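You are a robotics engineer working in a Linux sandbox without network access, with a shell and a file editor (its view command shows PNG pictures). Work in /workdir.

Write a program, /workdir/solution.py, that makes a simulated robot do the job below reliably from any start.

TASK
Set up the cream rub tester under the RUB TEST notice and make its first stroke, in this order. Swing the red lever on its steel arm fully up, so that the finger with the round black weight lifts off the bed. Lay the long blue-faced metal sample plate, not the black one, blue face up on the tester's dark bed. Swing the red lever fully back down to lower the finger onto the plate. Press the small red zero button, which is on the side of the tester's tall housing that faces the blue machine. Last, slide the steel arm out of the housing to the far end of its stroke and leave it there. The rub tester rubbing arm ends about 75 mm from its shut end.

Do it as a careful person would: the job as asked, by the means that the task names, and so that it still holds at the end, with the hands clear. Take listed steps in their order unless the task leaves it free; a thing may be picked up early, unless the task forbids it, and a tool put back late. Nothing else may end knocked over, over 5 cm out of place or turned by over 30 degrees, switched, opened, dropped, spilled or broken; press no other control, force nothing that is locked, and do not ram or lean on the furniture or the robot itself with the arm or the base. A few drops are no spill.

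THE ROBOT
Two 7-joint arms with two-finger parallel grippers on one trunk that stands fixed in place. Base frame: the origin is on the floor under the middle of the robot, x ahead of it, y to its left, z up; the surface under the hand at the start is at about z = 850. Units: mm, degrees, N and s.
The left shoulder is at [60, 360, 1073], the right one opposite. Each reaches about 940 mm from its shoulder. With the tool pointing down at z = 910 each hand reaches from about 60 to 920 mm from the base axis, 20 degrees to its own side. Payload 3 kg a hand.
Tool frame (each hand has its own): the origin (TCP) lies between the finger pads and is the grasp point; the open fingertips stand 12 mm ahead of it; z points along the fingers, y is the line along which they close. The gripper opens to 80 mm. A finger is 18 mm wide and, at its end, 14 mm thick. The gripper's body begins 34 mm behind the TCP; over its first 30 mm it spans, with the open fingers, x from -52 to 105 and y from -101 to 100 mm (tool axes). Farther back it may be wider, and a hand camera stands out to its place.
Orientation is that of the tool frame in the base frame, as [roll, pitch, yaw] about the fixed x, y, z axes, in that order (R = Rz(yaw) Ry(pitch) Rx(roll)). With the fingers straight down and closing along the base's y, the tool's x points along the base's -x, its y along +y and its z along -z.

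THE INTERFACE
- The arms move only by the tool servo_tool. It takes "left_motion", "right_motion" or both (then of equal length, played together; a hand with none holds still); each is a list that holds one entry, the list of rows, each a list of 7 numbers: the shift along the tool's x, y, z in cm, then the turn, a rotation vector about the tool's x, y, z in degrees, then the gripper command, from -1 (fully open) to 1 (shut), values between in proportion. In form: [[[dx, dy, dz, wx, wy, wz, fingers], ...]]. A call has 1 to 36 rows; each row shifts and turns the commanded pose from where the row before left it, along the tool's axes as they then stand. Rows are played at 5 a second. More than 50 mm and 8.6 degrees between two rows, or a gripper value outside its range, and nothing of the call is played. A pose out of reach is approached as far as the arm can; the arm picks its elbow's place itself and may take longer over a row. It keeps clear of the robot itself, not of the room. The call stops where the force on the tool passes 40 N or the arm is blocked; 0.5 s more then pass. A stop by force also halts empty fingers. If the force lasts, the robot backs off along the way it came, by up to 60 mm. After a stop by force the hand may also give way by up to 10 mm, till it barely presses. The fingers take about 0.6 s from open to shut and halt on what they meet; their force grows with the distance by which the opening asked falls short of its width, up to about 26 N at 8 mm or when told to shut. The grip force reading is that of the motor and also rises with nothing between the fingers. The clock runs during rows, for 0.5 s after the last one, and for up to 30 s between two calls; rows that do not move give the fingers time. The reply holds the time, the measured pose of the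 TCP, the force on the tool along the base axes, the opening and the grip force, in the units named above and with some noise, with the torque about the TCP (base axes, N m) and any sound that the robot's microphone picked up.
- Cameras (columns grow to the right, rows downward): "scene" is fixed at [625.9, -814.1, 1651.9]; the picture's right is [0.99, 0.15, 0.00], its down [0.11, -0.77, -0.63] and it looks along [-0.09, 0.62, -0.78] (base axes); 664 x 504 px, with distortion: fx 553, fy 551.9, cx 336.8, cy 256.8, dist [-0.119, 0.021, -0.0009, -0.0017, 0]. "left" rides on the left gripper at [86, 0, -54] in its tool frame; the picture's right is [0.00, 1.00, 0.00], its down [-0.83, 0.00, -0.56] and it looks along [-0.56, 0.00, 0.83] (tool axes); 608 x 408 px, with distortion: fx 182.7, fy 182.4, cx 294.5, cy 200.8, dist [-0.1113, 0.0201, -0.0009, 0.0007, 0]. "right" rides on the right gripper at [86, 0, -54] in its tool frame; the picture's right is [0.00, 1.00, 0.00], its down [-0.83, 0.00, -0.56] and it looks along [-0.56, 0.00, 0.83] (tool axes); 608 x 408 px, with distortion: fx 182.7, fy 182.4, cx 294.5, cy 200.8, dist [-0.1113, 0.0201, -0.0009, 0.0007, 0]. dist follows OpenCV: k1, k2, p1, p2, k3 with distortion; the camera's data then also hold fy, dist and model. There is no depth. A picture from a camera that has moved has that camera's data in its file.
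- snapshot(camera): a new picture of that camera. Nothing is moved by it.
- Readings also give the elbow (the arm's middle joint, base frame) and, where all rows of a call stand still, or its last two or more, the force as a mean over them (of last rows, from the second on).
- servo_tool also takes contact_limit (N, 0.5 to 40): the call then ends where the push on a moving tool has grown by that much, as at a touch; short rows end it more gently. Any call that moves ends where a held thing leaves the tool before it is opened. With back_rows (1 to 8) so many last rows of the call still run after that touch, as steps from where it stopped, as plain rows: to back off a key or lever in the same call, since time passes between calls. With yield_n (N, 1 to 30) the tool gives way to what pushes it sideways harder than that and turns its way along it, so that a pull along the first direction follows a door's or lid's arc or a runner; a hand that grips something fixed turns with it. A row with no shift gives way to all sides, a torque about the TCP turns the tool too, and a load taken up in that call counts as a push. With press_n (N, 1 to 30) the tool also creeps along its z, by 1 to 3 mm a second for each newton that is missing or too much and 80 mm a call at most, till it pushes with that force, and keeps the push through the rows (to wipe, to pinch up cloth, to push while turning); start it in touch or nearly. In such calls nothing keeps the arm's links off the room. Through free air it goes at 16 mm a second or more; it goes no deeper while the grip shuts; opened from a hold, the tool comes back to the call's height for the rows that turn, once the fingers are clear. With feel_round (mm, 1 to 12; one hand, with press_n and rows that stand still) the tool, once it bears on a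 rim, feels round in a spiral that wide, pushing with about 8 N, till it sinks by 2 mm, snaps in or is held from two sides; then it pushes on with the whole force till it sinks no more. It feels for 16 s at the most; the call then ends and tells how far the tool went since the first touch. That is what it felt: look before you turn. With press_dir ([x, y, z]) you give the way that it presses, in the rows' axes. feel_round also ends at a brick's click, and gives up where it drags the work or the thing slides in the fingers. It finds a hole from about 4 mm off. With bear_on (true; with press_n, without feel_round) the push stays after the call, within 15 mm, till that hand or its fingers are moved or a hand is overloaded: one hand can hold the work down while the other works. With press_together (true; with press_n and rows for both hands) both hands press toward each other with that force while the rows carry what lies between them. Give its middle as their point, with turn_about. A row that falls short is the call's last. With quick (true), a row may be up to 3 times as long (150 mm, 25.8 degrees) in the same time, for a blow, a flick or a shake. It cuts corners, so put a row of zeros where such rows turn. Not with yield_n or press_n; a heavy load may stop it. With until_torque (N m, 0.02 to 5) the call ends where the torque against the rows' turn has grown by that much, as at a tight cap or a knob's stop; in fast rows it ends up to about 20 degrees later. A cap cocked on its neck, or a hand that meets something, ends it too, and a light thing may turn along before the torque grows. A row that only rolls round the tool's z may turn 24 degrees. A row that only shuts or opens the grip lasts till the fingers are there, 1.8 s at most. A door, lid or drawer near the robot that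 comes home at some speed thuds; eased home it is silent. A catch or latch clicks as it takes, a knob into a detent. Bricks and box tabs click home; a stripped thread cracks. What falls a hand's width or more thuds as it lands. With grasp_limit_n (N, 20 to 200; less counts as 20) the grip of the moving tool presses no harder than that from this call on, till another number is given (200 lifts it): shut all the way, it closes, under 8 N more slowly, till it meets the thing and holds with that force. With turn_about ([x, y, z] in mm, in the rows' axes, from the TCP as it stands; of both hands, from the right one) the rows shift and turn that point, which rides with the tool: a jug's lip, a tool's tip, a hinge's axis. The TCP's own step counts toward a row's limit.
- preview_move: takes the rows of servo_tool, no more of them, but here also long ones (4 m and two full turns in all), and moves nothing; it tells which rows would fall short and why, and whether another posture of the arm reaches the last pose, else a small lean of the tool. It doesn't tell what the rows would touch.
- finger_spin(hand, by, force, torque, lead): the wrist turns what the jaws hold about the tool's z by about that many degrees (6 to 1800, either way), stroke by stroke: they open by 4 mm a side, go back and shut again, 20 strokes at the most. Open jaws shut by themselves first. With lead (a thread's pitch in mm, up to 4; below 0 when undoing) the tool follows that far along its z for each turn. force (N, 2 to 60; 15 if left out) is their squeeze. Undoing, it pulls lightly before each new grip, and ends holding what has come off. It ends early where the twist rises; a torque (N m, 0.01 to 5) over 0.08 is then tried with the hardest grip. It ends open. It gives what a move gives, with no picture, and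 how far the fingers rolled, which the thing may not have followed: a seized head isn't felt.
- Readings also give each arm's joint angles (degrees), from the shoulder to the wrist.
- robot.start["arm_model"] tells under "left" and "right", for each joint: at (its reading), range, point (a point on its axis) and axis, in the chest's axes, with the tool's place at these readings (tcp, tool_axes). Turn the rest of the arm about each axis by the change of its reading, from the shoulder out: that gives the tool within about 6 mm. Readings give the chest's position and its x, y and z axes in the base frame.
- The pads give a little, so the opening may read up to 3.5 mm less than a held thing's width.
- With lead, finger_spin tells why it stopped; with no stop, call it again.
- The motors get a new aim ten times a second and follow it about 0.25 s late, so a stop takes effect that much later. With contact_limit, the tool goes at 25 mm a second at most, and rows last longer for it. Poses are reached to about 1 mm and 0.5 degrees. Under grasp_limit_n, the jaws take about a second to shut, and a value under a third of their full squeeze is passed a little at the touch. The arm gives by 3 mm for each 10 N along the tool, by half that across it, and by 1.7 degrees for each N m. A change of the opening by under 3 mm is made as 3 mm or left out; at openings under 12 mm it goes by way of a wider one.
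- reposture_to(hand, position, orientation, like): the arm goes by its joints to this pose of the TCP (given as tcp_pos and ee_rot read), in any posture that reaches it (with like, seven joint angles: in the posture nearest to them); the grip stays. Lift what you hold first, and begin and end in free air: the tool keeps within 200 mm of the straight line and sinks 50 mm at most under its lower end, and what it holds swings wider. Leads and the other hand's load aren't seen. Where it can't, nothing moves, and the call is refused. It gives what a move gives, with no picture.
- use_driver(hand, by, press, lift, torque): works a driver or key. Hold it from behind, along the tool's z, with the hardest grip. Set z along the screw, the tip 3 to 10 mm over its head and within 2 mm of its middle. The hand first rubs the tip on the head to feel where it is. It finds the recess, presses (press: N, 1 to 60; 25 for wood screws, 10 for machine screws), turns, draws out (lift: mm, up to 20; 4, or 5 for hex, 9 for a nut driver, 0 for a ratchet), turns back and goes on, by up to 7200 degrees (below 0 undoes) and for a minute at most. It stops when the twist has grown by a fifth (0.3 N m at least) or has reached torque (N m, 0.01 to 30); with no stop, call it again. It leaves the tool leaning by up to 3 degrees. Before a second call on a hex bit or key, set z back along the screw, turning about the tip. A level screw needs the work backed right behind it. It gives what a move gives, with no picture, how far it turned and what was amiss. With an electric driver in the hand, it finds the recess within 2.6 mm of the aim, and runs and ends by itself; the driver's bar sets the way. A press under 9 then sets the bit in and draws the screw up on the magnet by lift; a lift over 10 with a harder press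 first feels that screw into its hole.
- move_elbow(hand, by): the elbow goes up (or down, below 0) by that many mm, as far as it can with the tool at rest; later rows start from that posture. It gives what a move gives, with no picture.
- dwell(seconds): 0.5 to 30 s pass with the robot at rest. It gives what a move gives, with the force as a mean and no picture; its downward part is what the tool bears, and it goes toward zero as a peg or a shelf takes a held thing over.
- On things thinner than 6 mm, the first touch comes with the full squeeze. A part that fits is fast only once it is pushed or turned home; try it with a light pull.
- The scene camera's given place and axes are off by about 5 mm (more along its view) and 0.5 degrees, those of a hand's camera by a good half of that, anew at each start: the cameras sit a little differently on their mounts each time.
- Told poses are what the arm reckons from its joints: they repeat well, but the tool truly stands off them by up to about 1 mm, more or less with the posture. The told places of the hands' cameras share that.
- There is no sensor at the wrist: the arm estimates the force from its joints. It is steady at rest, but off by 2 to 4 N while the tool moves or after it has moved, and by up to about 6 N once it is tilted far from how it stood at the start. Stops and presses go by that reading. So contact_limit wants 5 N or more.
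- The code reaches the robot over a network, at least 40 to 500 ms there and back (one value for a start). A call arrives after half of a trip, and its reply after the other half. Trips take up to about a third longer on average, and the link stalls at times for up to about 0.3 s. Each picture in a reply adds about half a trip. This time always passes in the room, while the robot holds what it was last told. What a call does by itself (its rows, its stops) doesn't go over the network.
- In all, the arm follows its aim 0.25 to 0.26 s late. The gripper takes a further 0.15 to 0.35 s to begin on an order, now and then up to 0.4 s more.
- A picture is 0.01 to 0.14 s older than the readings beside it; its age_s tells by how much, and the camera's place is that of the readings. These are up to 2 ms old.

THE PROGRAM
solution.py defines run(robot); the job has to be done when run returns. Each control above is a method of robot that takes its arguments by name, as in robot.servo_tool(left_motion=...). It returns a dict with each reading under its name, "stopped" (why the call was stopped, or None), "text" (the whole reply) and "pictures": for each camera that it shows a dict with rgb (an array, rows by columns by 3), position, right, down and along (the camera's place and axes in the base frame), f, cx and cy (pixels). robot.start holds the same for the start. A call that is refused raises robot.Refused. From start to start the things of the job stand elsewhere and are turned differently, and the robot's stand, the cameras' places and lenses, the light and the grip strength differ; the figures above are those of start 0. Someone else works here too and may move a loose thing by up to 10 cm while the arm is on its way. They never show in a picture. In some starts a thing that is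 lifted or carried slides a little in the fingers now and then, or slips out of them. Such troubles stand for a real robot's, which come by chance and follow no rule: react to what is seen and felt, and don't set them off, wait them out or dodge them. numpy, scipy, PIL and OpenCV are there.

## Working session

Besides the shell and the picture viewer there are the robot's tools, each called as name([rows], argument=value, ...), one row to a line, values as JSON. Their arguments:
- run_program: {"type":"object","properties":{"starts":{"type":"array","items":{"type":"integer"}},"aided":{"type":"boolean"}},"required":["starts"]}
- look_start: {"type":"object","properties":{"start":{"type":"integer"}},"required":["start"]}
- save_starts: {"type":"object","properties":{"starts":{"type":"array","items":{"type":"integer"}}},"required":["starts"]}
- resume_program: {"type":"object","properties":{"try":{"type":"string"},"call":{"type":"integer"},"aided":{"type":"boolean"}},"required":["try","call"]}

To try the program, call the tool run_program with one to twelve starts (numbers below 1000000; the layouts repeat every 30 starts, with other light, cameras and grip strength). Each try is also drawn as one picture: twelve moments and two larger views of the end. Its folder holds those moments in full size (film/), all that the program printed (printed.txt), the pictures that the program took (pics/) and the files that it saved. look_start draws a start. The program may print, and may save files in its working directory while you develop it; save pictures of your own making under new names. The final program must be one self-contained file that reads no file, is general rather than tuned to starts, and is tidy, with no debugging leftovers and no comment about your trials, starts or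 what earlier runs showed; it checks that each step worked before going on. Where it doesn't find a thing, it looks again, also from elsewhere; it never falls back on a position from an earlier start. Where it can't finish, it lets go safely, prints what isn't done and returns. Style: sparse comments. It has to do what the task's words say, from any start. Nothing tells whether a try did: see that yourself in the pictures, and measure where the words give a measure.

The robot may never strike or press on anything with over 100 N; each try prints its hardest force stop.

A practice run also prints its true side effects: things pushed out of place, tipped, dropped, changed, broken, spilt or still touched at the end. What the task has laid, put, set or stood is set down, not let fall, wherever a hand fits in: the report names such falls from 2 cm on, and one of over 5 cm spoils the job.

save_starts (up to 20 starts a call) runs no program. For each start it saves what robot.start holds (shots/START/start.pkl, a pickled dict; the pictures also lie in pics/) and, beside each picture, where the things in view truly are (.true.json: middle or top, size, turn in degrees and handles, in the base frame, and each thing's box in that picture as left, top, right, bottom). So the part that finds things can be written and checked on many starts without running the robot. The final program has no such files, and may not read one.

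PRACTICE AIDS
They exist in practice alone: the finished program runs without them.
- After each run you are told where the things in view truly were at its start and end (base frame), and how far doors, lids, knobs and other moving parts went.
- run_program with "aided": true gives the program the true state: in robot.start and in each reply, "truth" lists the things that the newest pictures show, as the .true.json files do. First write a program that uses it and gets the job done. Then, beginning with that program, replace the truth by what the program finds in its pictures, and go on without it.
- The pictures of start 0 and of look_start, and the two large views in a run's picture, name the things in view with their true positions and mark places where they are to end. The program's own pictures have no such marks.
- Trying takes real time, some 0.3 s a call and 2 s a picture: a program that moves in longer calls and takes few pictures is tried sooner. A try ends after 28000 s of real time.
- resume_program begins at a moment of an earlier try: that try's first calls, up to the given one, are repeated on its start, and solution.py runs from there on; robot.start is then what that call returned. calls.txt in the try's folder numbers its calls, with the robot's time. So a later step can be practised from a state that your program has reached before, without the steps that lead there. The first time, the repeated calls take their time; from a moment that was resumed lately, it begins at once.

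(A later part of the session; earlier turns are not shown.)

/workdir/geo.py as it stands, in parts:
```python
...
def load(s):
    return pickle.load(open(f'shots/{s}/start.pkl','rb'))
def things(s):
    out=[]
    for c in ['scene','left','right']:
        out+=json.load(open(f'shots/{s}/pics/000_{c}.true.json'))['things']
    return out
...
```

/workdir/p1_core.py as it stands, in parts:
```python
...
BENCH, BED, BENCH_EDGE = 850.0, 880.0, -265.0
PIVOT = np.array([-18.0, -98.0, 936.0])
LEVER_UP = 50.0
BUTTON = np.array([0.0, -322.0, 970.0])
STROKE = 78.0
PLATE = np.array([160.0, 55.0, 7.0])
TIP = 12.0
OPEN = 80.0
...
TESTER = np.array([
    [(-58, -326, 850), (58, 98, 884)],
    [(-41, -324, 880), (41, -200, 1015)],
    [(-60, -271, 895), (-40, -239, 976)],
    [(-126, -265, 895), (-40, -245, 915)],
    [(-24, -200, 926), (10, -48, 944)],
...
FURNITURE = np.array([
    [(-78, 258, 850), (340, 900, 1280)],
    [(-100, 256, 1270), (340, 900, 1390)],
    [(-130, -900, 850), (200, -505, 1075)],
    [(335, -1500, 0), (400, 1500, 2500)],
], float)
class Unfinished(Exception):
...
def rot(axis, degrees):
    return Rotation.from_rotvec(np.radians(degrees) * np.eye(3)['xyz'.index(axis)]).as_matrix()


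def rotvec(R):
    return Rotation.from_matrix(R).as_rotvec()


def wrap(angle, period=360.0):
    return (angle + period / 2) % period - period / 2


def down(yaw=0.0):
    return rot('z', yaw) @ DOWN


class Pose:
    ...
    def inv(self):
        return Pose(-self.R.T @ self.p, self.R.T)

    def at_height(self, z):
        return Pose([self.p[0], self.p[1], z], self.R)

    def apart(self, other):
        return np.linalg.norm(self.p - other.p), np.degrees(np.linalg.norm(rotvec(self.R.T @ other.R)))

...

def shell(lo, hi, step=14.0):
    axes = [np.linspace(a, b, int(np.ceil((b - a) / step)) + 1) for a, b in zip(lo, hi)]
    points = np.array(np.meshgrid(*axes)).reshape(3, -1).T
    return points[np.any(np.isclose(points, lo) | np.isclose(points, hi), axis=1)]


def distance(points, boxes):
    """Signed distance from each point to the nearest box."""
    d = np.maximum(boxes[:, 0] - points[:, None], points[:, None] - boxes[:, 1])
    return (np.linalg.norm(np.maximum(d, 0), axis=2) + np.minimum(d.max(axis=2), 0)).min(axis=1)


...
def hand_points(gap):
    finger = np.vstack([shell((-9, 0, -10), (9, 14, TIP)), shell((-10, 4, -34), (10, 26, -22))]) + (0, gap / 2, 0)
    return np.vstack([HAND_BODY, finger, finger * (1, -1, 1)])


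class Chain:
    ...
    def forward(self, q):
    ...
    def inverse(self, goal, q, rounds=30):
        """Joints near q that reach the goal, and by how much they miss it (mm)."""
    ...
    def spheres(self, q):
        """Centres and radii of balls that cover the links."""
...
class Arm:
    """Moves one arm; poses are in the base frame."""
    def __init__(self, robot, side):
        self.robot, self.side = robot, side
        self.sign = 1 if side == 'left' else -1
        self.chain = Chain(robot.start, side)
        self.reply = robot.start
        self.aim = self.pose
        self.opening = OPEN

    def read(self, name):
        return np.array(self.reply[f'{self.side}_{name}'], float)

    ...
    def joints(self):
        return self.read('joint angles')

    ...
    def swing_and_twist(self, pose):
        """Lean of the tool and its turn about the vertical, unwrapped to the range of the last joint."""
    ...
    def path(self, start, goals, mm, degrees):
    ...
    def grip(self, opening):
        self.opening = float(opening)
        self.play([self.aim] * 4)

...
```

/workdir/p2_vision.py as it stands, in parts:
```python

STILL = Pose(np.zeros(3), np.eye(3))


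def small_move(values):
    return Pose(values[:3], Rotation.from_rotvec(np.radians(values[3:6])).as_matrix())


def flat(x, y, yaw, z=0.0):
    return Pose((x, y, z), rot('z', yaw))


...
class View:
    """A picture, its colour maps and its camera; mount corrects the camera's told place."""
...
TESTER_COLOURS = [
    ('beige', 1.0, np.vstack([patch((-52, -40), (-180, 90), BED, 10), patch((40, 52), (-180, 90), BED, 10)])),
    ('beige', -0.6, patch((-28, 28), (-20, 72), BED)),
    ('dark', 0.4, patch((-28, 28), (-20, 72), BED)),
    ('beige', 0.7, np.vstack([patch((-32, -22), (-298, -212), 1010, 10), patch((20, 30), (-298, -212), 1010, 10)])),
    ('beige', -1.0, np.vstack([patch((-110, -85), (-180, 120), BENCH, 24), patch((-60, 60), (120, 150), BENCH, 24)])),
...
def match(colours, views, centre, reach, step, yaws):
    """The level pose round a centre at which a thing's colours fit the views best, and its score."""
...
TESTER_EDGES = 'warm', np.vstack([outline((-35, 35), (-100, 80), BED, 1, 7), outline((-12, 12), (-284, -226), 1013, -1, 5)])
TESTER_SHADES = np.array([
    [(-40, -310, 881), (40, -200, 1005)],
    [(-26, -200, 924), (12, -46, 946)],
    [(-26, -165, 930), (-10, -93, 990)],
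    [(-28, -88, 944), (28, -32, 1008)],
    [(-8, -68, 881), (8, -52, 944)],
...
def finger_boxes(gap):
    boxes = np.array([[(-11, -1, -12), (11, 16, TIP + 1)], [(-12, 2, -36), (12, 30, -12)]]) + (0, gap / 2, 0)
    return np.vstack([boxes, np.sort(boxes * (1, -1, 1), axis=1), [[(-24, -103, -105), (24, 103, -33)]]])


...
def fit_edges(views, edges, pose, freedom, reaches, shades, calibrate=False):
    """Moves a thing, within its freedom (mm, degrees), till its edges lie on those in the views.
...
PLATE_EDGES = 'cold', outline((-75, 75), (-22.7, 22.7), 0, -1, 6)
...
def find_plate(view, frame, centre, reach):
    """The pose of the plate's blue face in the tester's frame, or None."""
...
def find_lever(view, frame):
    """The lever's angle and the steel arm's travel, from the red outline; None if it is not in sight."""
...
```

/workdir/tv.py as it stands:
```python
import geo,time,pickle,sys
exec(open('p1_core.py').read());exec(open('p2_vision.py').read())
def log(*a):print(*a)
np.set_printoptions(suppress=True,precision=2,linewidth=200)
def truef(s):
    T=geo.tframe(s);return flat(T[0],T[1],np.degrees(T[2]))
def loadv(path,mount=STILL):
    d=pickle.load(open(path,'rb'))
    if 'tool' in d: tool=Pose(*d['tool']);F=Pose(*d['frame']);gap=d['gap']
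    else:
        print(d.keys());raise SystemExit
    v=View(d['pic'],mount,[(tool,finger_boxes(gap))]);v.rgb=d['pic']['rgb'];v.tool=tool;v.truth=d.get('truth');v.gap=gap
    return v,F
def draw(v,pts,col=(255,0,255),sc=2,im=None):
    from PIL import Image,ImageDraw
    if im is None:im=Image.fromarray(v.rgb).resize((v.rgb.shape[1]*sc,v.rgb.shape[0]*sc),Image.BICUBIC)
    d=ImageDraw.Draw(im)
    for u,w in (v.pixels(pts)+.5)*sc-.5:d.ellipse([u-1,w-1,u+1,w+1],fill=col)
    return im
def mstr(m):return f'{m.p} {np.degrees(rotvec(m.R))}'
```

```bash
cd /workdir && python3 - <<'E'
s=open('p1_core.py').read()
s=s.replace("    [(-58, -326, 850), (58, 98, 884)],\n","    [(-58, -326, 850), (58, 98, 880)],\n    [(-55, -345, 850), (55, 108, 856)],\n")
s=s.replace("        self.opening = OPEN\n","        self.opening = OPEN\n        self.mount = STILL\n        self.load = None\n")
s=s.replace("\n\ndef shell(","\n\nSTILL = Pose(np.zeros(3), np.eye(3))\n\n\ndef shell(")
open('p1_core.py','w').write(s)
s=open('p2_vision.py').read()
s=s.replace("STILL = Pose(np.zeros(3), np.eye(3))\n\n\n","")
open('p2_vision.py','w').write(s)
E
cat > p3_motion.py <<'E'


def ahead(lean, yaw=0.0):
    return rot('z', yaw) @ rot('y', -lean)


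ACROSS = down(-90)
HOOK, HOOK_GAP, HOOK_END = ahead(48, -7) @ down(-68), 70.0, 25.0
PRESS = rot('x', 38) @ ahead(45) @ down(-78)
SLIDE = Pose((-7, -112, 944), rot('x', 15) @ ACROSS)
LEVER_VIEW, BED_VIEW = Pose((-50, -110, 1075), down()), Pose((-30, 10, 1060), ACROSS)
SURVEY = [BED_VIEW, Pose((-40, -140, 1090), down(55)), LEVER_VIEW]
BENCH_VIEWS = [Pose((-130, y, 1080), down()) for y in (60, -180)] + [Pose((-215, 250, 1060), down(20))]
LAID = flat(0, 0, 90, BED + PLATE[2])
STAGES = [flat(x, y, 90, BENCH + PLATE[2]) for x, y in ((-125, 90), (-170, 170))]
CARRY, HOVER = BED + PLATE[2] + 7, 965.0
PLATE_POINTS = shell((-80, -27.5, -7), (80, 27.5, 0), 10.0)


def on_lever(angle, radius, across=0.0):
    return PIVOT + rot('x', -angle) @ (0, -radius, across)


def hook_pose(angle):
    """The lower finger's pad lies under the lever, its tip just short of the steel arm."""
    pad = np.array([(x, -HOOK_GAP / 2, z) for x in (-9, 9) for z in np.linspace(-8, TIP, 41)]) @ HOOK.T
    x = -12.5 - pad[:, 0].max()
    pad = pad[pad[:, 0] + x > -23]
    p = on_lever(angle, 58, -5) - pad[np.argmax(pad[:, 2])]
    return Pose((x, p[1], p[2]), HOOK)


def pinch_pose(angle):
    """The fingertips hold the lever's end by its sides."""
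    return Pose(on_lever(angle, 58) + (0, 0, 5), ACROSS)


def push_pose(angle):
    """The far finger's tip stands on the lever, just short of the steel arm."""
    p = on_lever(angle, 55, 6)
    return Pose((-28.5 - OPEN / 2, p[1] + 9, p[2] + TIP), ACROSS)


def button_pose():
    """A corner of the far finger touches the middle of the button."""
    tip = np.array([(x, OPEN / 2 + y, TIP) for x in (-9, 9) for y in (0, 14)]) @ PRESS.T
    return Pose(BUTTON - tip[np.argmax(tip[:, 1])], PRESS)


def grasp_pose(plate, offset):
    """The fingertips reach the plate's underside, offset from its middle toward the hand's camera."""
    return plate @ Pose((offset, 0, TIP - PLATE[2]), down(180))


class Workplace:
    """Sight and free motion; poses are in the tester's frame."""

    def __init__(self, robot):
        self.robot = robot
        self.arms = [Arm(robot, 'right'), Arm(robot, 'left')]
        self.frame = None
        self.working = None

    def local(self, arm):
        return self.frame.inv() @ arm.pose

    def aim(self, arm):
        return self.frame.inv() @ arm.aim

    def force(self, arm):
        return self.frame.R.T @ arm.read('force')

    def move(self, arm, *goals, **options):
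        return arm.move(*(self.frame @ goal for goal in goals), **options)

    def picture(self, camera):
        return self.robot.snapshot(camera=camera)['pictures'][camera]

    def look(self, arm):
        return View(self.picture(arm.side), arm.mount, [(arm.pose, finger_boxes(arm.gap))])

    def room(self, arm, pose, q):
        """Least distance of the hand, its load and the links from the fixed things."""
        boxes = np.vstack([FURNITURE, TESTER])
        centres, radii = arm.chain.spheres(q)
        points = hand_points(arm.opening)
        if arm.load:
            points = np.vstack([points, arm.load(PLATE_POINTS)])
        return min((distance(self.frame.inv()(centres), boxes) - radii).min(), distance(pose(points), boxes).min())

    def posture(self, arm, goal):
        """Joints with which the arm reaches a pose, or None."""
        q = arm.joints
        for pose in arm.path(arm.pose, [self.frame @ goal], 150, 40):
            q, miss = arm.chain.inverse(pose, q)
        points = arm.chain.forward(q)[1]
        return q if miss < 1 and np.linalg.norm(points[5] - points[0]) < 713 else None

    def room_at(self, arm, goal):
        q = self.posture(arm, goal)
        return -np.inf if q is None else self.room(arm, goal, q)

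    def best_route(self, arm, routes, enough):
        """The first route with enough room, else the roomiest."""
        best, chosen = -np.inf, None
        for route in routes:
            q, rooms = arm.joints, []
            for pose in arm.path(arm.pose, [self.frame @ goal for goal in route], 25, 10):
                q, miss = arm.chain.inverse(pose, q)
                rooms.append(self.room(arm, self.frame.inv() @ pose, q) - max(0.0, miss - 3))
            if min(rooms) > best + 2:
                best, chosen = min(rooms), route
            if best > min(enough, rooms[-1] - 2):
                break
        log('route', arm.side, np.round(chosen[-1].p), len(chosen), 'room', round(best))
        return chosen, best

    def travel(self, arm, goal, opening=OPEN):
        """Takes the empty hand to a pose by a route that keeps clear of the fixed things."""
        start = self.local(arm)
        height = max(start.p[2], goal.p[2], 1090)
        routes = [[goal], [start.at_height(height), goal.at_height(height), goal]]
        for back in (-170, -260):
            away = [pose.at_height(height) + (min(0, back - pose.p[0]), 0, 0) for pose in (start, goal)]
            routes += [[away[0], goal], [*away, goal], [start.at_height(height), *away, goal.at_height(height), goal]]
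        arm.opening = opening
        self.move(arm, *self.best_route(arm, routes, 25)[0], mm=35)
        return self.settle(arm, goal)

    def settle(self, arm, goal):
        """Corrects what a free move left over."""
        for _ in range(3):
            shift, turn = self.local(arm).apart(goal)
            if shift < 1.5 and turn < 1:
                return True
            log('settle', round(shift, 1), round(turn, 1), arm.joints.round(), arm.reply['stopped'])
            arm.aim = arm.pose
            self.move(arm, goal, mm=20)
        return self.local(arm).apart(goal)[0] < 3

    def park(self, arm):
        shoulder = arm.chain.points[0]
        for angle, radius in ((30 if arm.sign > 0 else 5, 310), (-20, 340), (-45, 420)):
            goal = self.frame.inv() @ Pose(shoulder + rot('z', arm.sign * angle) @ (radius, 0, 130), down())
            if self.room_at(arm, goal) > 50:
                self.travel(arm, goal)
                return

    def take_over(self, arm):
        """Parks the other arm before this one works."""
        if arm is not self.working:
            self.park(next(other for other in self.arms if other is not arm))
            self.working = arm
        return arm

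    def arm_for(self, *goals):
        """An arm that reaches all the poses, the one at work if it can; else None."""
        for arm in sorted(self.arms, key=lambda arm: arm is not self.working):
            if all(self.posture(arm, goal) is not None for goal in goals):
                return self.take_over(arm)
        return None
E
cat > p4_job.py <<'E'


class Job(Workplace):
    def __init__(self, robot):
        super().__init__(robot)
        self.main = None

    def find_tester(self):
        pictures = self.robot.start['pictures'].values()
        for turn in (30, -60, 30, None):
            score, frame = match(TESTER_COLOURS, [View(p) for p in pictures], (500, 0, 0), 900, 7, range(-180, 180, 4))
            log('tester', round(score, 2), frame.p, frame.yaw)
            if score > 1.4:
                self.frame = frame
                return self.measure_tester()
            for arm in self.arms if turn else ():
                home = arm.chain.points[0] + (330, 0, 150)
                arm.move(Pose((arm.aim.p + home) / 2, rot('z', turn) @ arm.aim.R), contact_limit=12)
            pictures = [self.picture(camera) for camera in ('scene', 'left', 'right')]
        raise Unfinished('the tester was not found')

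    def measure_tester(self):
        """Fits the tester's place, and the hand camera's mount, to views from three sides."""
        arm = self.main = self.arm_for(grasp_pose(LAID, 38), hook_pose(0), SLIDE)
        if arm is None:
            raise Unfinished('neither arm reaches the tester')
        for shift in ((0, 0, 0), (-25, 15, 20)):
            views = []
            for pose in SURVEY:
                self.travel(arm, pose + shift)
                views.append(self.look(arm))
            frame = match(TESTER_COLOURS, views, self.frame.p, 40, 2.5, self.frame.yaw + np.arange(-7, 8))[1]
            frame, mount, share = fit_edges(
                views, TESTER_EDGES, frame, (10, 10, 0, 0, 0, 3), (6, 4, 2.5), [(frame, TESTER_SHADES)], calibrate=True)
            log('survey', round(share, 2), frame.p, frame.yaw, mount.p, np.degrees(rotvec(mount.R)))
            if share > 0.65:
                self.frame, arm.mount = frame, mount
                return
        raise Unfinished('the tester could not be measured')

    def read_lever(self, travel=0.0):
        """The lever's angle and the steel arm's travel."""
        arm = self.take_over(self.main)
        for shift in ((0, 0, 0), (-30, 20, 0), (-30, -20, -15)):
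            self.travel(arm, LEVER_VIEW + shift + (0, travel, 0))
            state = find_lever(self.look(arm), self.frame)
            if state is not None:
                return state[0], max(state[1], 0.0)
        raise Unfinished('the lever was not seen')

    def swing(self, arm, pose_at, angle, end, step, beyond):
        """Leads the lever to an angle, and up to so many mm beyond it if no stop is felt.

        The arm gives under the load, and a sideways push would slide the steel arm, so the hand
        takes its place along the arc from its measured height."""
        angles = np.linspace(min(angle, end), max(angle, end), 20)
        heights = np.array([pose_at(a).p[2] for a in angles])
        way, last = np.sign(end - angle), pose_at(end).p[2]
        for _ in range(20):
            height = self.local(arm).p[2]
            left = way * (last - height)
            rise = way * min(step if left > step + 1 else 3.0, left + beyond + 0.5)
            on_arc = pose_at(np.interp(height + rise, heights, angles))
            free = self.move(arm, on_arc.at_height(self.aim(arm).p[2] + rise), mm=2.5)
            gain = (self.local(arm).p[2] - height) / rise
            left = way * (last - self.local(arm).p[2])
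            log(' swing', round(left, 1), round(gain, 2), self.local(arm).p, self.force(arm), round(arm.gap, 1), TRUTH(arm))
            if not free or left < -beyond or (left < 1.5 and gain < 0.3) or np.linalg.norm(self.force(arm)) > 33:
                break

    def hook_lever(self, arm, angle, travel):
        """Lifts the lever from below till it stands free of the steel arm."""
        under = hook_pose(angle) + (0, travel, -6)
        self.travel(arm, under + (-55, 0, 45), HOOK_GAP)
        self.move(arm, under + (-25, 0, 0))
        if self.settle(arm, under + (-25, 0, 0)) and self.move(arm, under, mm=6, contact_limit=8):
            self.swing(arm, lambda a: hook_pose(a) + (0, travel, 0), angle, HOOK_END, 7, 0)
        free = self.local(arm) + (0, -2, -6)
        self.move(arm, free, free + (-45, 0, 0), mm=8)

    def pinch_lever(self, arm, angle, travel):
        """Takes the raised lever by its sides and draws it up to its stop."""
        hold = pinch_pose(angle) + (0, travel, 0)
        self.travel(arm, hold.at_height(1040), 34)
        self.move(arm, hold + (0, 0, 22))
        if self.settle(arm, hold + (0, 0, 22)) and self.move(arm, hold, mm=5, contact_limit=8):
            arm.grip(0)
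            if 8 < arm.gap < 18:
                self.swing(arm, lambda a: pinch_pose(a) + (0, travel, 0), angle, LEVER_UP, 4, 4)
                self.move(arm, self.local(arm))
            arm.grip(34)
        self.move(arm, self.local(arm).at_height(1050))

    def raise_lever(self):
        angle, travel = self.read_lever()
        for _ in range(6):
            hooked = angle < HOOK_END - 6
            (self.hook_lever if hooked else self.pinch_lever)(self.main, angle, travel)
            angle, travel = self.read_lever()
            if not hooked and angle > LEVER_UP - 3:
                return
        raise Unfinished('the lever did not come fully up')

    def lower_lever(self):
        arm = self.main
        angle, travel = self.read_lever()
        for _ in range(3):
            over = push_pose(angle) + (0, travel + 2, 7)
            self.travel(arm, over.at_height(1050))
            self.move(arm, over, mm=15)
            if self.settle(arm, over):
                self.swing(arm, lambda a: push_pose(a) + (0, travel - 1, 0), max(angle, 5), 0, 7, 4)
            off = self.local(arm) + (0, -1, 5)
            self.move(arm, off, off.at_height(1050))
            angle, travel = self.read_lever()
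            if angle < 3:
                return
        raise Unfinished('the lever did not come fully down')

    def plate_on_bed(self, view):
        plate = find_plate(view, self.frame, LAID.p, 70)
        return plate if plate and abs(plate.p[0]) < 55 and abs(plate.p[2] - LAID.p[2]) < 10 else None

    def plate_on_bench(self, view, centre=(-60, 80), reach=480):
        plate = find_plate(view, self.frame, (*centre, BENCH + PLATE[2]), reach)
        return plate if plate and abs(plate.p[2] - BENCH - PLATE[2]) < 10 else None

    def seek_plate(self):
        """Looks for the blue plate with the hand's and the room's cameras, then from other places."""
        plate = self.plate_on_bench(self.look(self.working)) or self.plate_on_bench(View(self.picture('scene')))
        for pose in [BED_VIEW] + BENCH_VIEWS:
            if plate is None and self.arm_for(pose):
                self.travel(self.working, pose)
                view = self.look(self.working)
                plate = self.plate_on_bed(view) or self.plate_on_bench(view)
        if plate is None:
            raise Unfinished('the blue plate was not found')
        return plate

    def choose_grasp(self, plate):
        """A grasp with which the plate goes under the finger, else one to bring it nearer: arm, turn, offset, goal."""
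        ends = {turn: plate @ flat(0, 0, turn) for turn in (0, 180)}
        for arms, offsets, goals in (([self.main], (38, 30, 50), [LAID]), (self.arms, (0, 25, -25, 50, -50), STAGES)):
            options = []
            for arm, turn, offset in product(arms, ends, offsets):
                grasp = grasp_pose(ends[turn], offset)
                room = min(self.room_at(arm, grasp), self.room_at(arm, grasp.at_height(HOVER)))
                if room < (8 if goals[0] is LAID else 3):
                    continue
                for goal, spin in product(goals, (0,) if goals[0] is LAID else (0, 180)):
                    goal = goal @ flat(0, 0, spin) if spin else goal
                    drop = grasp_pose(goal, offset)
                    if goal is LAID or self.room_at(arm, drop) > 10:
                        twists = [arm.swing_and_twist(self.frame @ pose)[1] for pose in (grasp, drop)]
                        cost = 2 * offsets.index(offset) + abs(twists[1] - twists[0]) / 40 + 6 * (arm is not self.main)
                        options.append((min(room, 22) - cost, arm, turn, offset, goal))
            if options:
                return max(options, key=lambda option: option[0])[1:]
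        raise Unfinished('the blue plate lies where no hand fits round it')

    def touch_down(self, arm, pose):
        """Lowers the hand till it touches; how far above the pose that was."""
        self.move(arm, pose + (0, 0, 11), mm=15)
        self.settle(arm, pose + (0, 0, 11))
        self.move(arm, pose + (0, 0, -4), mm=2, contact_limit=6)
        log('touch', self.local(arm).p - pose.p, self.force(arm), (arm.reply['stopped'] or '')[:30])
        return self.local(arm).p[2] - pose.p[2]

    def check_load(self, arm):
        """Measures the plate's pose in the fingers; False if it is gone."""
        if abs(arm.gap - PLATE[1]) < 5:
            view = self.look(arm)
            pose, _, share = fit_edges([view], PLATE_EDGES, arm.pose @ arm.load, (8, 1, 3, 2, 5, 1), (22, 10, 4, 2.5), [])
            log('load', round(share, 2), (arm.pose.inv() @ pose).p, np.degrees(rotvec((arm.load.inv() @ arm.pose.inv() @ pose).R)), round(arm.gap, 1))
            if share > 0.5:
                arm.load = arm.pose.inv() @ pose
            return True
        log('load gone', arm.gap)
        return False

    def pick_plate(self, arm, plate, offset):
        grasp = grasp_pose(plate, offset)
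        if self.touch_down(arm, grasp) < 4:
            self.move(arm, self.local(arm) + (0, 0, 0.7))
            arm.grip(0)
            arm.load = self.local(arm).inv() @ plate
            if abs(arm.gap - PLATE[1]) < 5:
                self.move(arm, self.aim(arm) + (0, 0, CARRY - plate.p[2]), mm=8)
                return self.check_load(arm)
        return False

    def carry_plate(self, arm, goal):
        """Carries the plate low over the bench to a pose; False if it did not get there."""
        start, end = self.aim(arm), goal.at_height(CARRY) @ arm.load.inv()
        routes = [[end]]
        for spot in ((-150, 100), (-200, 60), (-215, 200), (-200, start.p[1])):
            turn = [Pose((*spot, pose.p[2]), pose.R) for pose in (start, end)]
            back = Pose((spot[0], *start.p[1:]), start.R)
            routes += [[turn[1], end], [*turn, end], [back, *turn, end]]
        route, room = self.best_route(arm, routes, 6)
        return room > 0 and self.move(arm, *route, mm=20, degrees=6) and self.check_load(arm)

    def put_plate(self, arm, goal):
        if goal is LAID:
            beside = LAID + (-115, 0, 0)
            if not self.carry_plate(arm, beside):
                return
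            self.move(arm, beside.at_height(CARRY) @ arm.load.inv(), mm=10)
            if not self.move(arm, LAID.at_height(CARRY) @ arm.load.inv(), mm=5, contact_limit=8) or not self.check_load(arm):
                return
        elif not self.carry_plate(arm, goal):
            return
        self.move(arm, goal.at_height(CARRY) @ arm.load.inv(), mm=10)
        self.move(arm, goal @ arm.load.inv() + (0, 0, -4), mm=2, contact_limit=6)
        log('put', (self.local(arm) @ arm.load).p, self.force(arm), (arm.reply['stopped'] or '')[:30])
        arm.load = None

    def let_go(self, arm):
        """Sets down whatever the hand holds and lifts the open hand."""
        if arm.load and abs(arm.gap - PLATE[1]) < 5:
            self.move(arm, self.local(arm).at_height(BENCH + TIP - 4), mm=3, contact_limit=6)
        arm.load = None
        arm.grip(OPEN)
        here = self.local(arm)
        self.move(arm, here.at_height(max(here.p[2], HOVER)), mm=15)

    def lay_plate(self):
        plate = None
        for _ in range(12):
            plate = plate or self.seek_plate()
            on_bed = plate.p[2] > (BENCH + BED) / 2 + PLATE[2]
            if on_bed and abs(plate.p[0]) < 6 and abs(plate.p[1]) < 3.2 and abs(wrap(plate.yaw - 90, 180)) < 3:
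                return
            plate = plate.at_height((BED if on_bed else BENCH) + PLATE[2])
            arm, turn, offset, goal = self.choose_grasp(plate)
            log('grasp', arm.side, turn, offset, goal.p)
            plate = plate @ flat(0, 0, turn)
            self.travel(self.take_over(arm), grasp_pose(plate, offset).at_height(HOVER))
            view = self.look(arm)
            seen = self.plate_on_bed(view) if on_bed else self.plate_on_bench(view, plate.p[:2], 130)
            if seen is None or np.hypot(*(seen.p - plate.p)[:2]) > 5 or abs(wrap(seen.yaw - plate.yaw, 180)) > 3:
                plate = seen
                continue
            plate = flat(*seen.p[:2], plate.yaw + wrap(seen.yaw - plate.yaw, 180), plate.p[2])
            if self.pick_plate(arm, plate, offset):
                self.put_plate(arm, goal)
            self.let_go(arm)
            plate = None
            if goal is LAID:
                self.travel(arm, BED_VIEW)
                plate = self.plate_on_bed(self.look(arm))
        raise Unfinished('the plate could not be laid on the bed')

    def press_button(self):
        touch = button_pose()
        before = touch + (0, -15, 0)
        arm = self.arm_for(touch, touch + (-30, -45, 60))
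        if arm is None:
            raise Unfinished('neither arm reaches the zero button')
        self.travel(arm, touch + (-30, -45, 60))
        for shift in ((0, 0, 0), (0, 0, 3), (0, 0, -3)):
            self.move(arm, before + shift, mm=15)
            self.settle(arm, before + shift)
            pressed = False
            for depth in np.arange(2, 18, 2.5):
                free = self.move(arm, touch + shift + (0, depth, 0), mm=4)
                log(' press', depth, self.local(arm).p - touch.p, self.force(arm), arm.reply.get('heard'), TRUTH(arm))
                pressed = 'click' in str(arm.reply.get('heard'))
                if pressed or not free or -self.force(arm)[1] > 31:
                    break
            self.move(arm, before, mm=8)
            if pressed:
                break
        self.move(arm, touch + (-30, -45, 60))
        if not pressed:
            raise Unfinished('the zero button did not click')

    def make_stroke(self):
        arm = self.main
        angle, travel = self.read_lever()
        for _ in range(3):
            hold = SLIDE + (0, travel, 0)
            over = hold @ Pose((0, 0, -30), np.eye(3))
            self.travel(arm, (hold @ Pose((0, 0, -60), np.eye(3))).at_height(1050), 60)
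            self.move(arm, over, mm=20)
            if self.settle(arm, over) and self.move(arm, hold, mm=5, contact_limit=8):
                arm.grip(0)
                log('slide grip', arm.gap, self.force(arm))
                if abs(arm.gap - 34) < 6:
                    self.move(arm, SLIDE + (0, STROKE, 0), mm=5, contact_limit=25)
                    log('slid', self.local(arm).p, self.force(arm), arm.reply['stopped'], TRUTH(arm))
                arm.grip(60)
            off = self.local(arm) @ Pose((0, 0, -60), np.eye(3))
            self.move(arm, off, off.at_height(1060), mm=20)
            angle, travel = self.read_lever(STROKE / 2)
            if abs(travel - STROKE) < 4:
                break
        else:
            raise Unfinished('the steel arm did not reach the end of its stroke')
        if angle > 4:
            raise Unfinished('the lever did not stay down')


def run(robot):
    job = Job(robot)
    steps = [
        ('find the tester', job.find_tester),
        ('swing the lever up', job.raise_lever),
        ('lay the blue plate on the bed', job.lay_plate),
        ('swing the lever down', job.lower_lever),
        ('press the zero button', job.press_button),
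        ('slide the steel arm out', job.make_stroke),
    ]
    for index, (_, step) in enumerate(steps):
        log('==', _, job.arms[0].reply['time_s'], job.arms[1].reply['time_s'])
        try:
            step()
        except (Unfinished, robot.Refused) as reason:
            print(f'Stopped: {reason}. Not done:', '; '.join(name for name, _ in steps[index:]))
            if job.working:
                job.let_go(job.working)
            return
    job.park(job.working)
    print('Done.')
E
cat > dev.py <<'E'


import pickle as _pickle
_LOG = open('log.txt', 'w')
np.set_printoptions(suppress=True, precision=1, linewidth=200)
def log(*a): print(*a, file=_LOG, flush=True)
def TRUTH(arm):
    return [(t['name'].split()[-1], t.get('now')) for t in arm.reply.get('truth', []) if any(k in t['name'] for k in ('lift lever', 'rubbing', 'zero'))]
_look, _count = Workplace.look, [0]
def _saving_look(self, arm):
    r = self.robot.snapshot(camera=arm.side)
    _count[0] += 1
    _pickle.dump({'pic': r['pictures'][arm.side], 'tool': (arm.pose.p, arm.pose.R), 'frame': (self.frame.p, self.frame.R), 'gap': arm.gap, 'truth': r.get('truth'),
                  'mount': (arm.mount.p, arm.mount.R), 'load': arm.load and (arm.load.p, arm.load.R)}, open(f'look{_count[0]:02d}.pkl', 'wb'))
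    tr = [(self.frame.inv()(t['centre']), round(wrap(t['yaw'] - self.frame.yaw, 180), 1), t['tilt']) if 'plate' in t['name'] else t['now'] for t in r.get('truth') or [] if any(k in t['name'] for k in ('lift lever', 'rubbing', 'sample plate'))]
    log('look', _count[0], round(arm.reply['time_s']), self.local(arm).p, tr)
    return View(r['pictures'][arm.side], arm.mount, [(arm.pose, finger_boxes(arm.gap))])
Workplace.look = _saving_look
E
cat > build.sh <<'E'
#!/bin/sh
cd /workdir
if [ "$1" = final ]; then cat p1_core.py p2_vision.py p3_motion.py p4_job.py | grep -v '^ *log(' > solution.py
else cat p1_core.py p2_vision.py p3_motion.py p4_job.py dev.py > solution.py; fi
python3 -m py_compile solution.py && wc -l solution.py
E
chmod +x build.sh; ./build.sh
cat > t6.py <<'E'
from tv import *
exec(open('p3_motion.py').read());exec(open('p4_job.py').read())
def log(*a):pass
class R:pass
rng=np.random.default_rng(int(sys.argv[1]))
for s in range(30):
    r=R();r.start=geo.load(s);j=Job(r);j.frame=F=truef(s)
    j.main=[a for a in j.arms if all(j.posture(a,g) is not None for g in (grasp_pose(LAID,38),hook_pose(0),SLIDE))][0]
    pl=max([t for t in geo.things(s) if t['name']=='rub sample plate'],key=lambda t:F.inv()(t['centre'])[1])
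    P=F.inv()@flat(*pl['centre'][:2],pl['yaw'],857);t=time.time()
    try:
        arm,turn,off,goal=j.choose_grasp(P);g=grasp_pose(P@flat(0,0,turn),off)
        print(s,arm.side,turn,off,goal.p,'room',round(j.room_at(arm,g)),round(time.time()-t,1))
    except Unfinished as e:print(s,e)
E
python3 t6.py 0
```

```text
967 solution.py
0 right 0 38 [  0.   0. 887.] room 70 0.1
1 right 0 38 [  0.   0. 887.] room 31 0.1
2 the blue plate lies where no hand fits round it
3 left 0 38 [  0.   0. 887.] room 66 0.1
4 right 180 38 [  0.   0. 887.] room 68 0.1
5 right 0 50 [  0.   0. 887.] room 8 0.1
6 right 180 38 [  0.   0. 887.] room 35 0.1
7 right 0 38 [  0.   0. 887.] room 86 0.1
8 right 0 38 [  0.   0. 887.] room 47 0.1
9 right 180 -50 [-170.  170.  857.] room 15 0.3
10 right 0 38 [  0.   0. 887.] room 16 0.1
11 right 180 38 [  0.   0. 887.] room 82 0.1
12 right 0 38 [  0.   0. 887.] room 19 0.1
13 right 180 38 [  0.   0. 887.] room 112 0.1
14 right 180 38 [  0.   0. 887.] room 53 0.1
15 right 180 38 [  0.   0. 887.] room 20 0.1
16 right 180 38 [  0.   0. 887.] room 54 0.1
17 right 180 38 [  0.   0. 887.] room 92 0.1
18 right 180 38 [  0.   0. 887.] room 96 0.1
19 right 180 38 [  0.   0. 887.] room 19 0.1
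20 right 0 38 [  0.   0. 887.] room 92 0.1
21 right 180 38 [  0.   0. 887.] room 51 0.1
22 right 0 50 [  0.   0. 887.] room 10 0.1
23 right 0 38 [  0.   0. 887.] room 75 0.1
24 right 180 38 [  0.   0. 887.] room 21 0.1
25 right 0 38 [  0.   0. 887.] room 21 0.1
26 right 180 38 [  0.   0. 887.] room 44 0.1
27 right 0 38 [  0.   0. 887.] room 56 0.1
28 right 0 38 [  0.   0. 887.] room 31 0.1
29 the blue plate lies where no hand fits round it
```

run_program(starts=[0], aided=true)

```text
start 0: the program ran to its end; ended at 159 s after 108 calls; force stops 0; side effects: none; picture: runs/010_start0/film.png
truly, at the start (base frame, mm): rub tester lift lever middle [627.0, -238.0, 936.0], turned to -0.0 degrees (shut 0.0, open 50.0); rub sample plate middle [433.0, 191.0, 853.0], turned 135.0 degrees; rub tester bed top [645.0, -110.0, 880.0], turned -90.0 degrees; rub tester zero button middle [645.0, -428.0, 970.0], slid to -0.0 (shut 0.0, open 4.0); rub tester rubbing arm middle [645.0, -285.0, 935.0], slid to 0.0 (shut 0.0, open 85.0); rub tester weighted finger middle [645.0, -170.0, 966.0], slid to -0.0 (shut 0.0, open 20.0); rub tester crank middle [570.0, -365.0, 923.0], turned to 0.0 degrees (shut 0.0, open 360.0); hinge cycler power switch middle [553.0, -680.0, 905.0], turned to 0.0 degrees (shut 0.0, open 90.0); hinge cycler guard middle [665.0, -790.0, 1036.0], turned to -0.0 degrees (shut 0.0, open 85.0); rub sample plate middle [425.0, -349.0, 853.0], turned -90.0 degrees; hinge cycler flex button middle [557.0, -770.0, 912.0], slid to -0.0 (shut 0.0, open 4.0); knee hinge with black pads middle [475.0, -735.0, 856.0], turned -90.0 degrees; knee hinge with blue pads middle [420.0, -735.0, 856.0], turned -90.0 degrees
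truly, at the end (base frame, mm): rub tester lift lever middle [627.0, -227.0, 958.0], turned to 45.9 degrees (shut 0.0, open 50.0); rub sample plate middle [644.0, -113.0, 883.0], turned -90.0 degrees; rub tester bed top [645.0, -110.0, 880.0], turned -90.0 degrees; rub tester zero button middle [645.0, -428.0, 970.0], slid to -0.0 (shut 0.0, open 4.0); rub tester rubbing arm middle [645.0, -283.0, 935.0], slid to 2.0 (shut 0.0, open 85.0); rub tester weighted finger middle [645.0, -168.0, 984.0], slid to 18.4 (shut 0.0, open 20.0); rub tester crank middle [570.0, -365.0, 923.0], turned to 0.0 degrees (shut 0.0, open 360.0); shade card middle [445.0, 530.0, 852.0], turned -90.0 degrees; rub sample plate middle [425.0, -349.0, 853.0], turned -90.0 degrees; shade card middle [445.0, 390.0, 852.0], turned -90.0 degrees
truly, parts that move: rub tester lift lever turns from 0 (shut) to 50 (open) degrees: -0 at the start, -0 to 46.6 on the way, 45.9 at the end; rub tester zero button slides from 0 (shut) to 4 (open) mm: -0 at the start, -0 to -0 on the way, -0 at the end; rub tester rubbing arm slides from 0 (shut) to 85 (open) mm: 0 at the start, 0 to 5.5 on the way, 2 at the end; rub tester weighted finger slides from 0 (shut) to 20 (open) mm: -0 at the start, -0 to 18.6 on the way, 18.4 at the end; rub tester crank turns from 0 (shut) to 360 (open) degrees: 0 at the start, 0 to 0 on the way, 0 at the end; hinge cycler power switch turns from 0 (shut) to 90 (open) degrees: 0 at the start, 0 to 0 on the way, 0 at the end; hinge cycler guard turns from 0 (shut) to 85 (open) degrees: -0 at the start, -0 to -0 on the way, -0 at the end; hinge cycler flex button slides from 0 (shut) to 4 (open) mm: -0 at the start, -0 to -0 on the way, -0 at the end
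Stopped: the blue plate lies where no hand fits round it. Not done: lay the blue plate on the bed; swing the lever down; press the zero button; slide the steel arm out
```

```bash
cd /workdir && cat runs/010_start0/log.txt | sed 's/np.float64//g; s/array//g' | cut -c1-220
```

```text
== find the tester 0.0 0.0
tester 2.75 [ 643. -109.    0.] 0.0
route left [-315.  624. 1203.] 2 room -2
route right [ -30.   10. 1060.] 1 room 52
look 1 10 [ -29.4    9.9 1059.7] [-0.0, (([-210.,  300.,  853.]), (-45.0), 0), 0.0, (([-218., -240.,  853.]), (-90.0), 0)]
route right [ -40. -140. 1090.] 1 room 54
look 2 16 [ -40.3 -138.7 1089.6] [-0.0, (([-210.,  300.,  853.]), (-45.0), 0), 0.0, (([-218., -240.,  853.]), (-90.0), 0)]
route right [ -50. -110. 1075.] 1 room 59
settle 1.7 0.1 [ -7.   1.  22. 117.  -0.  62.  15.] None
look 3 19 [ -49.5 -110.4 1074.7] [-0.0, (([-210.,  300.,  853.]), (-45.0), 0), 0.0, (([-218., -240.,  853.]), (-90.0), 0)]
survey 0.94 [ 645.5 -109.9    0. ] -0.43011000884338213 [ 3.1  0.7 -4.2] [-0.1  0.2 -0. ]
== swing the lever up 19.0 5.9
route right [ -50. -110. 1075.] 1 room 59
look 4 20 [ -50.2 -110.8 1074.6] [-0.0, (([-214.7,  299.2,  853. ]), (-44.6), 0), 0.0, (([-218.7, -240.8,  853. ]), (-89.6), 0)]
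lever 0.95 [0.2 0.2 1.5]
route right [ -54. -137.  991.] 1 room 14
 swing 25.4 0.73 [   0.4 -137.6  950.9] [ 0.5 -1.  -5.4] 71.0 [('lever', 0.0), ('button', -0.0), ('arm', -0.0)]
 swing 21.9 0.5 [  -0.4 -138.   954.4] [ -4.1  -1.1 -16.7] 72.8 [('lever', 1.3), ('button', -0.0), ('arm', -0.0)]
 swing 14.6 1.04 [  -0.5 -138.1  961.7] [ -3.5   0.4 -17.2] 72.8 [('lever', 8.1), ('button', -0.0), ('arm', -0.0)]
 swing 7.3 1.04 [  -0.4 -137.3  969. ] [ -4.   -0.  -18.6] 72.8 [('lever', 15.0), ('button', -0.0), ('arm', 0.2)]
 swing 4.1 1.07 [  -0.7 -136.1  972.2] [ -3.9  -1.  -17.2] 72.8 [('lever', 18.2), ('button', -0.0), ('arm', 0.9)]
 swing 1.6 0.83 [  -0.8 -135.3  974.7] [ -4.5  -1.3 -16.6] 72.8 [('lever', 20.3), ('button', -0.0), ('arm', 1.2)]
 swing -0.6 1.07 [  -1.4 -134.7  976.9] [ -6.3  -0.4 -16.1] 73.2 [('lever', 22.1), ('button', -0.0), ('arm', 1.7)]
route right [ -50. -110. 1075.] 3 room 22
look 5 42 [ -50.1 -110.4 1074.6] [22.1, (([-214.7,  299.2,  853. ]), (-44.6), 0), 1.3, (([-218.7, -240.8,  853. ]), (-89.6), 0)]
lever 0.95 [21.8  1.   2. ]
route right [ -18. -151. 1040.] 1 room 40
 swing 20.5 0.03 [ -16.8 -149.   964.9] [ 5.5 -0.2 -3.4] 12.4 [('lever', 22.1), ('button', -0.0), ('arm', 3.7)]
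 swing 20.5 0.0 [ -16.9 -148.9  964.9] [  7.2   0.8 -11.2] 12.4 [('lever', 22.1), ('button', -0.0), ('arm', 3.8)]
 swing 20.4 0.03 [ -16.8 -148.9  965. ] [ 10.1   1.2 -20. ] 12.4 [('lever', 22.2), ('button', -0.0), ('arm', 3.8)]
 swing 17.5 0.72 [ -16.9 -149.3  967.9] [ 10.7   1.  -22.4] 12.4 [('lever', 24.7), ('button', -0.0), ('arm', 2.4)]
 swing 13.9 0.9 [ -17.  -147.5  971.5] [ 11.7  -0.1 -22.4] 12.4 [('lever', 28.2), ('button', -0.0), ('arm', 2.6)]
 swing 10.0 0.97 [ -16.9 -145.4  975.4] [ 12.9  -0.1 -24.1] 12.4 [('lever', 31.9), ('button', -0.0), ('arm', 2.8)]
 swing 6.3 0.93 [ -17.1 -142.2  979.1] [ 13.1  -1.  -22.6] 12.4 [('lever', 35.2), ('button', -0.0), ('arm', 3.8)]
 swing 3.2 0.78 [ -16.7 -138.8  982.2] [ 13.4  -0.4 -24.6] 12.4 [('lever', 38.6), ('button', -0.0), ('arm', 5.0)]
 swing 0.4 0.93 [ -17.  -136.4  985. ] [ 13.9  -1.  -25.5] 12.4 [('lever', 41.5), ('button', -0.0), ('arm', 5.5)]
 swing -2.2 0.87 [ -17.  -135.7  987.6] [ 13.3  -0.  -27.2] 12.4 [('lever', 44.2), ('button', -0.0), ('arm', 4.1)]
 swing -4.4 0.94 [ -17.2 -136.3  989.8] [ 12.7   0.4 -29.5] 12.4 [('lever', 46.2), ('button', -0.0), ('arm', 2.0)]
route right [ -50. -110. 1075.] 1 room 40
look 6 68 [ -50.6 -110.7 1074. ] [46.6, (([-214.7,  299.2,  853. ]), (-44.6), 0), 2.0, (([-218.7, -240.8,  853. ]), (-89.6), 0)]
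lever 0.93 [47.8  1.   1. ]
== lay the blue plate on the bed 67.8 5.9
look 7 68 [ -50.6 -110.7 1074. ] [46.6, (([-214.7,  299.2,  853. ]), (-44.6), 0), 2.0, (([-218.7, -240.8,  853. ]), (-89.6), 0)]
plate 0.64 0.68 [-231.5  330.6  860.1] 134.9
grasp right 0 38 [  0.   0. 887.]
route right [-258.  357.  965.] 1 room 34
settle 1.5 0.1 [ 36.  36.  32.  89. -20.  61. 118.] None
look 8 73 [-258.7  357.5  966. ] [46.5, (([-214.7,  299.2,  853. ]), (-44.6), 0), 2.0]
plate 0.95 0.94 [-214.2  299.3  858.1] 134.7
grasp right 0 38 [  0.   0. 887.]
route right [-241.  326.  965.] 1 room 72
settle 1.5 0.2 [ 32.  31.  32.  96. -19.  58. 116.] None
look 9 75 [-240.6  326.3  964.9] [46.5, (([-214.7,  299.2,  853. ]), (-44.6), 0), 2.0]
plate 0.96 0.94 [-214.5  299.4  858.5] 134.8
touch [0.8 0.5 0.4] [ 0.4 -0.6  0.4] stopped in row 8 (right hand):
look 10 84 [-239.7  326.1  900.4] [46.5, (([-213.7,  299.3,  891. ]), (-45.6), 0), 2.0]
load 1.0 [-35.4   0.6   3.4] [-0.5 -0.5 -0.6] 54.6
route right [-116.   35.  897.] 1 room 20
route right [ -30.   10. 1060.] 1 room 55
look 11 92 [ -29.5   10.  1060.4] [46.4, (([-150.3,  103.7,  853. ]), (-72.6), 0), 2.0, (([-218.7, -240.8,  853. ]), (-89.6), 0)]
look 12 92 [ -29.5   10.  1060.4] [46.4, (([-150.3,  103.7,  853. ]), (-72.6), 0), 2.0, (([-218.7, -240.8,  853. ]), (-89.6), 0)]
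plate 0.95 0.98 [-151.   105.   852.7] 107.5
grasp right 0 38 [  0.   0. 887.]
route right [-162.  141.  965.] 1 room 60
look 13 94 [-161.9  141.4  965. ] [46.4, (([-150.3,  103.7,  853. ]), (-72.6), 0), 2.0, (([-218.7, -240.8,  853. ]), (-89.6), 0)]
plate 0.96 0.94 [-149.4  103.3  858.7] 107.5
touch [-0.3  0.1  0.4] [ 0.2 -0.6  1.3] stopped in row 8 (right hand):
load gone 37.2
route right [ -30.   10. 1060.] 1 room 55
look 14 108 [ -30.     9.8 1060.6] [46.3, (([-150.3,  103.7,  853. ]), (-72.6), 0), 2.0, (([-218.7, -240.8,  853. ]), (-89.6), 0)]
look 15 108 [ -30.     9.8 1060.6] [46.3, (([-150.3,  103.7,  853. ]), (-72.6), 0), 2.0, (([-218.7, -240.8,  853. ]), (-89.6), 0)]
plate 0.94 0.98 [-151.3  105.3  853.1] 107.4
grasp right 0 38 [  0.   0. 887.]
route right [-163.  142.  965.] 1 room 60
look 16 110 [-163.3  141.5  965.3] [46.3, (([-150.3,  103.7,  853. ]), (-72.6), 0), 2.0, (([-218.7, -240.8,  853. ]), (-89.6), 0)]
plate 0.96 0.94 [-149.7  104.7  858.7] 107.4
touch [ 0.6 -0.3  7.2] [0.2 0.1 0.4] stopped in row 5 (right hand):
route right [ -30.   10. 1060.] 1 room 55
look 17 119 [ -29.4   10.7 1059.5] [46.2, (([-139.7,  162.8,  853. ]), (-72.6), 0), 2.0, (([-218.7, -240.8,  853. ]), (-89.6), 0)]
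look 18 119 [ -29.4   10.7 1059.5] [46.2, (([-139.7,  162.8,  853. ]), (-72.6), 0), 2.0, (([-218.7, -240.8,  853. ]), (-89.6), 0)]
plate 0.61 0.55 [-134.6  152.   858.8] 107.5
plate 0.92 1.0 [-141.9  180.1  856. ] 107.1
grasp right 180 38 [  0.   0. 887.]
route right [-131.  144.  965.] 1 room 36
look 19 126 [-131.3  144.1  964.7] [46.2, (([-139.7,  162.8,  853. ]), (-72.6), 0), 2.0, (([-218.7, -240.8,  853. ]), (-89.6), 0)]
plate 0.96 1.0 [-140.5  164.3  854.1] 107.4
grasp right 180 38 [  0.   0. 887.]
route right [-129.  128.  965.] 1 room 51
look 20 127 [-128.6  127.9  963.9] [46.2, (([-139.7,  162.8,  853. ]), (-72.6), 0), 2.0, (([-218.7, -240.8,  853. ]), (-89.6), 0)]
plate 0.95 1.0 [-140.7  164.5  853.7] 107.4
touch [-0.1 -0.2  0.6] [1.1 0.1 1.5] stopped in row 8 (right hand):
look 21 136 [-129.6  127.5  900.3] [46.1, (([-140.7,  161.8,  891. ]), (-72.6), 0), 2.0, (([-218.7, -240.8,  853. ]), (-89.6), 0)]
load 1.0 [-33.4   0.    1.9] [ 0.1 -0.2 -0.1] 54.6
route right [-115.   33.  896.] 1 room 8
look 22 143 [-115.7   32.7  896.8] [46.0, (([-115.4,   -4. ,  885. ]), (-89.6), 1), 2.0, (([-218.7, -240.8,  853. ]), (-89.6), 0)]
load 1.0 [-33.4   1.    4.7] [0.1 1.1 0.2] 54.6
look 23 149 [ -2.   32.7 901.5] [46.0, (([ -1.4,  -3.2, 888. ]), (-89.6), 0), 2.0, (([-218.7, -240.8,  853. ]), (-89.6), 0)]
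load 1.0 [-33.6   1.    4.7] [ 0.4  0.3 -0. ] 54.6
put [ -0.8  -0.7 891.3] [ 1.2 -0.1  0. ] stopped in row 5 (right hand):
route right [ -30.   10. 1060.] 1 room 28
look 24 156 [ -30.4    9.8 1059.4] [46.0, (([ -1.4,  -3.2, 883. ]), (-89.6), 0), 2.0, (([-218.7, -240.8,  853. ]), (-89.6), 0)]
plate 0.82 1.0 [ -1.6  -3.8 889.2] 89.8
```

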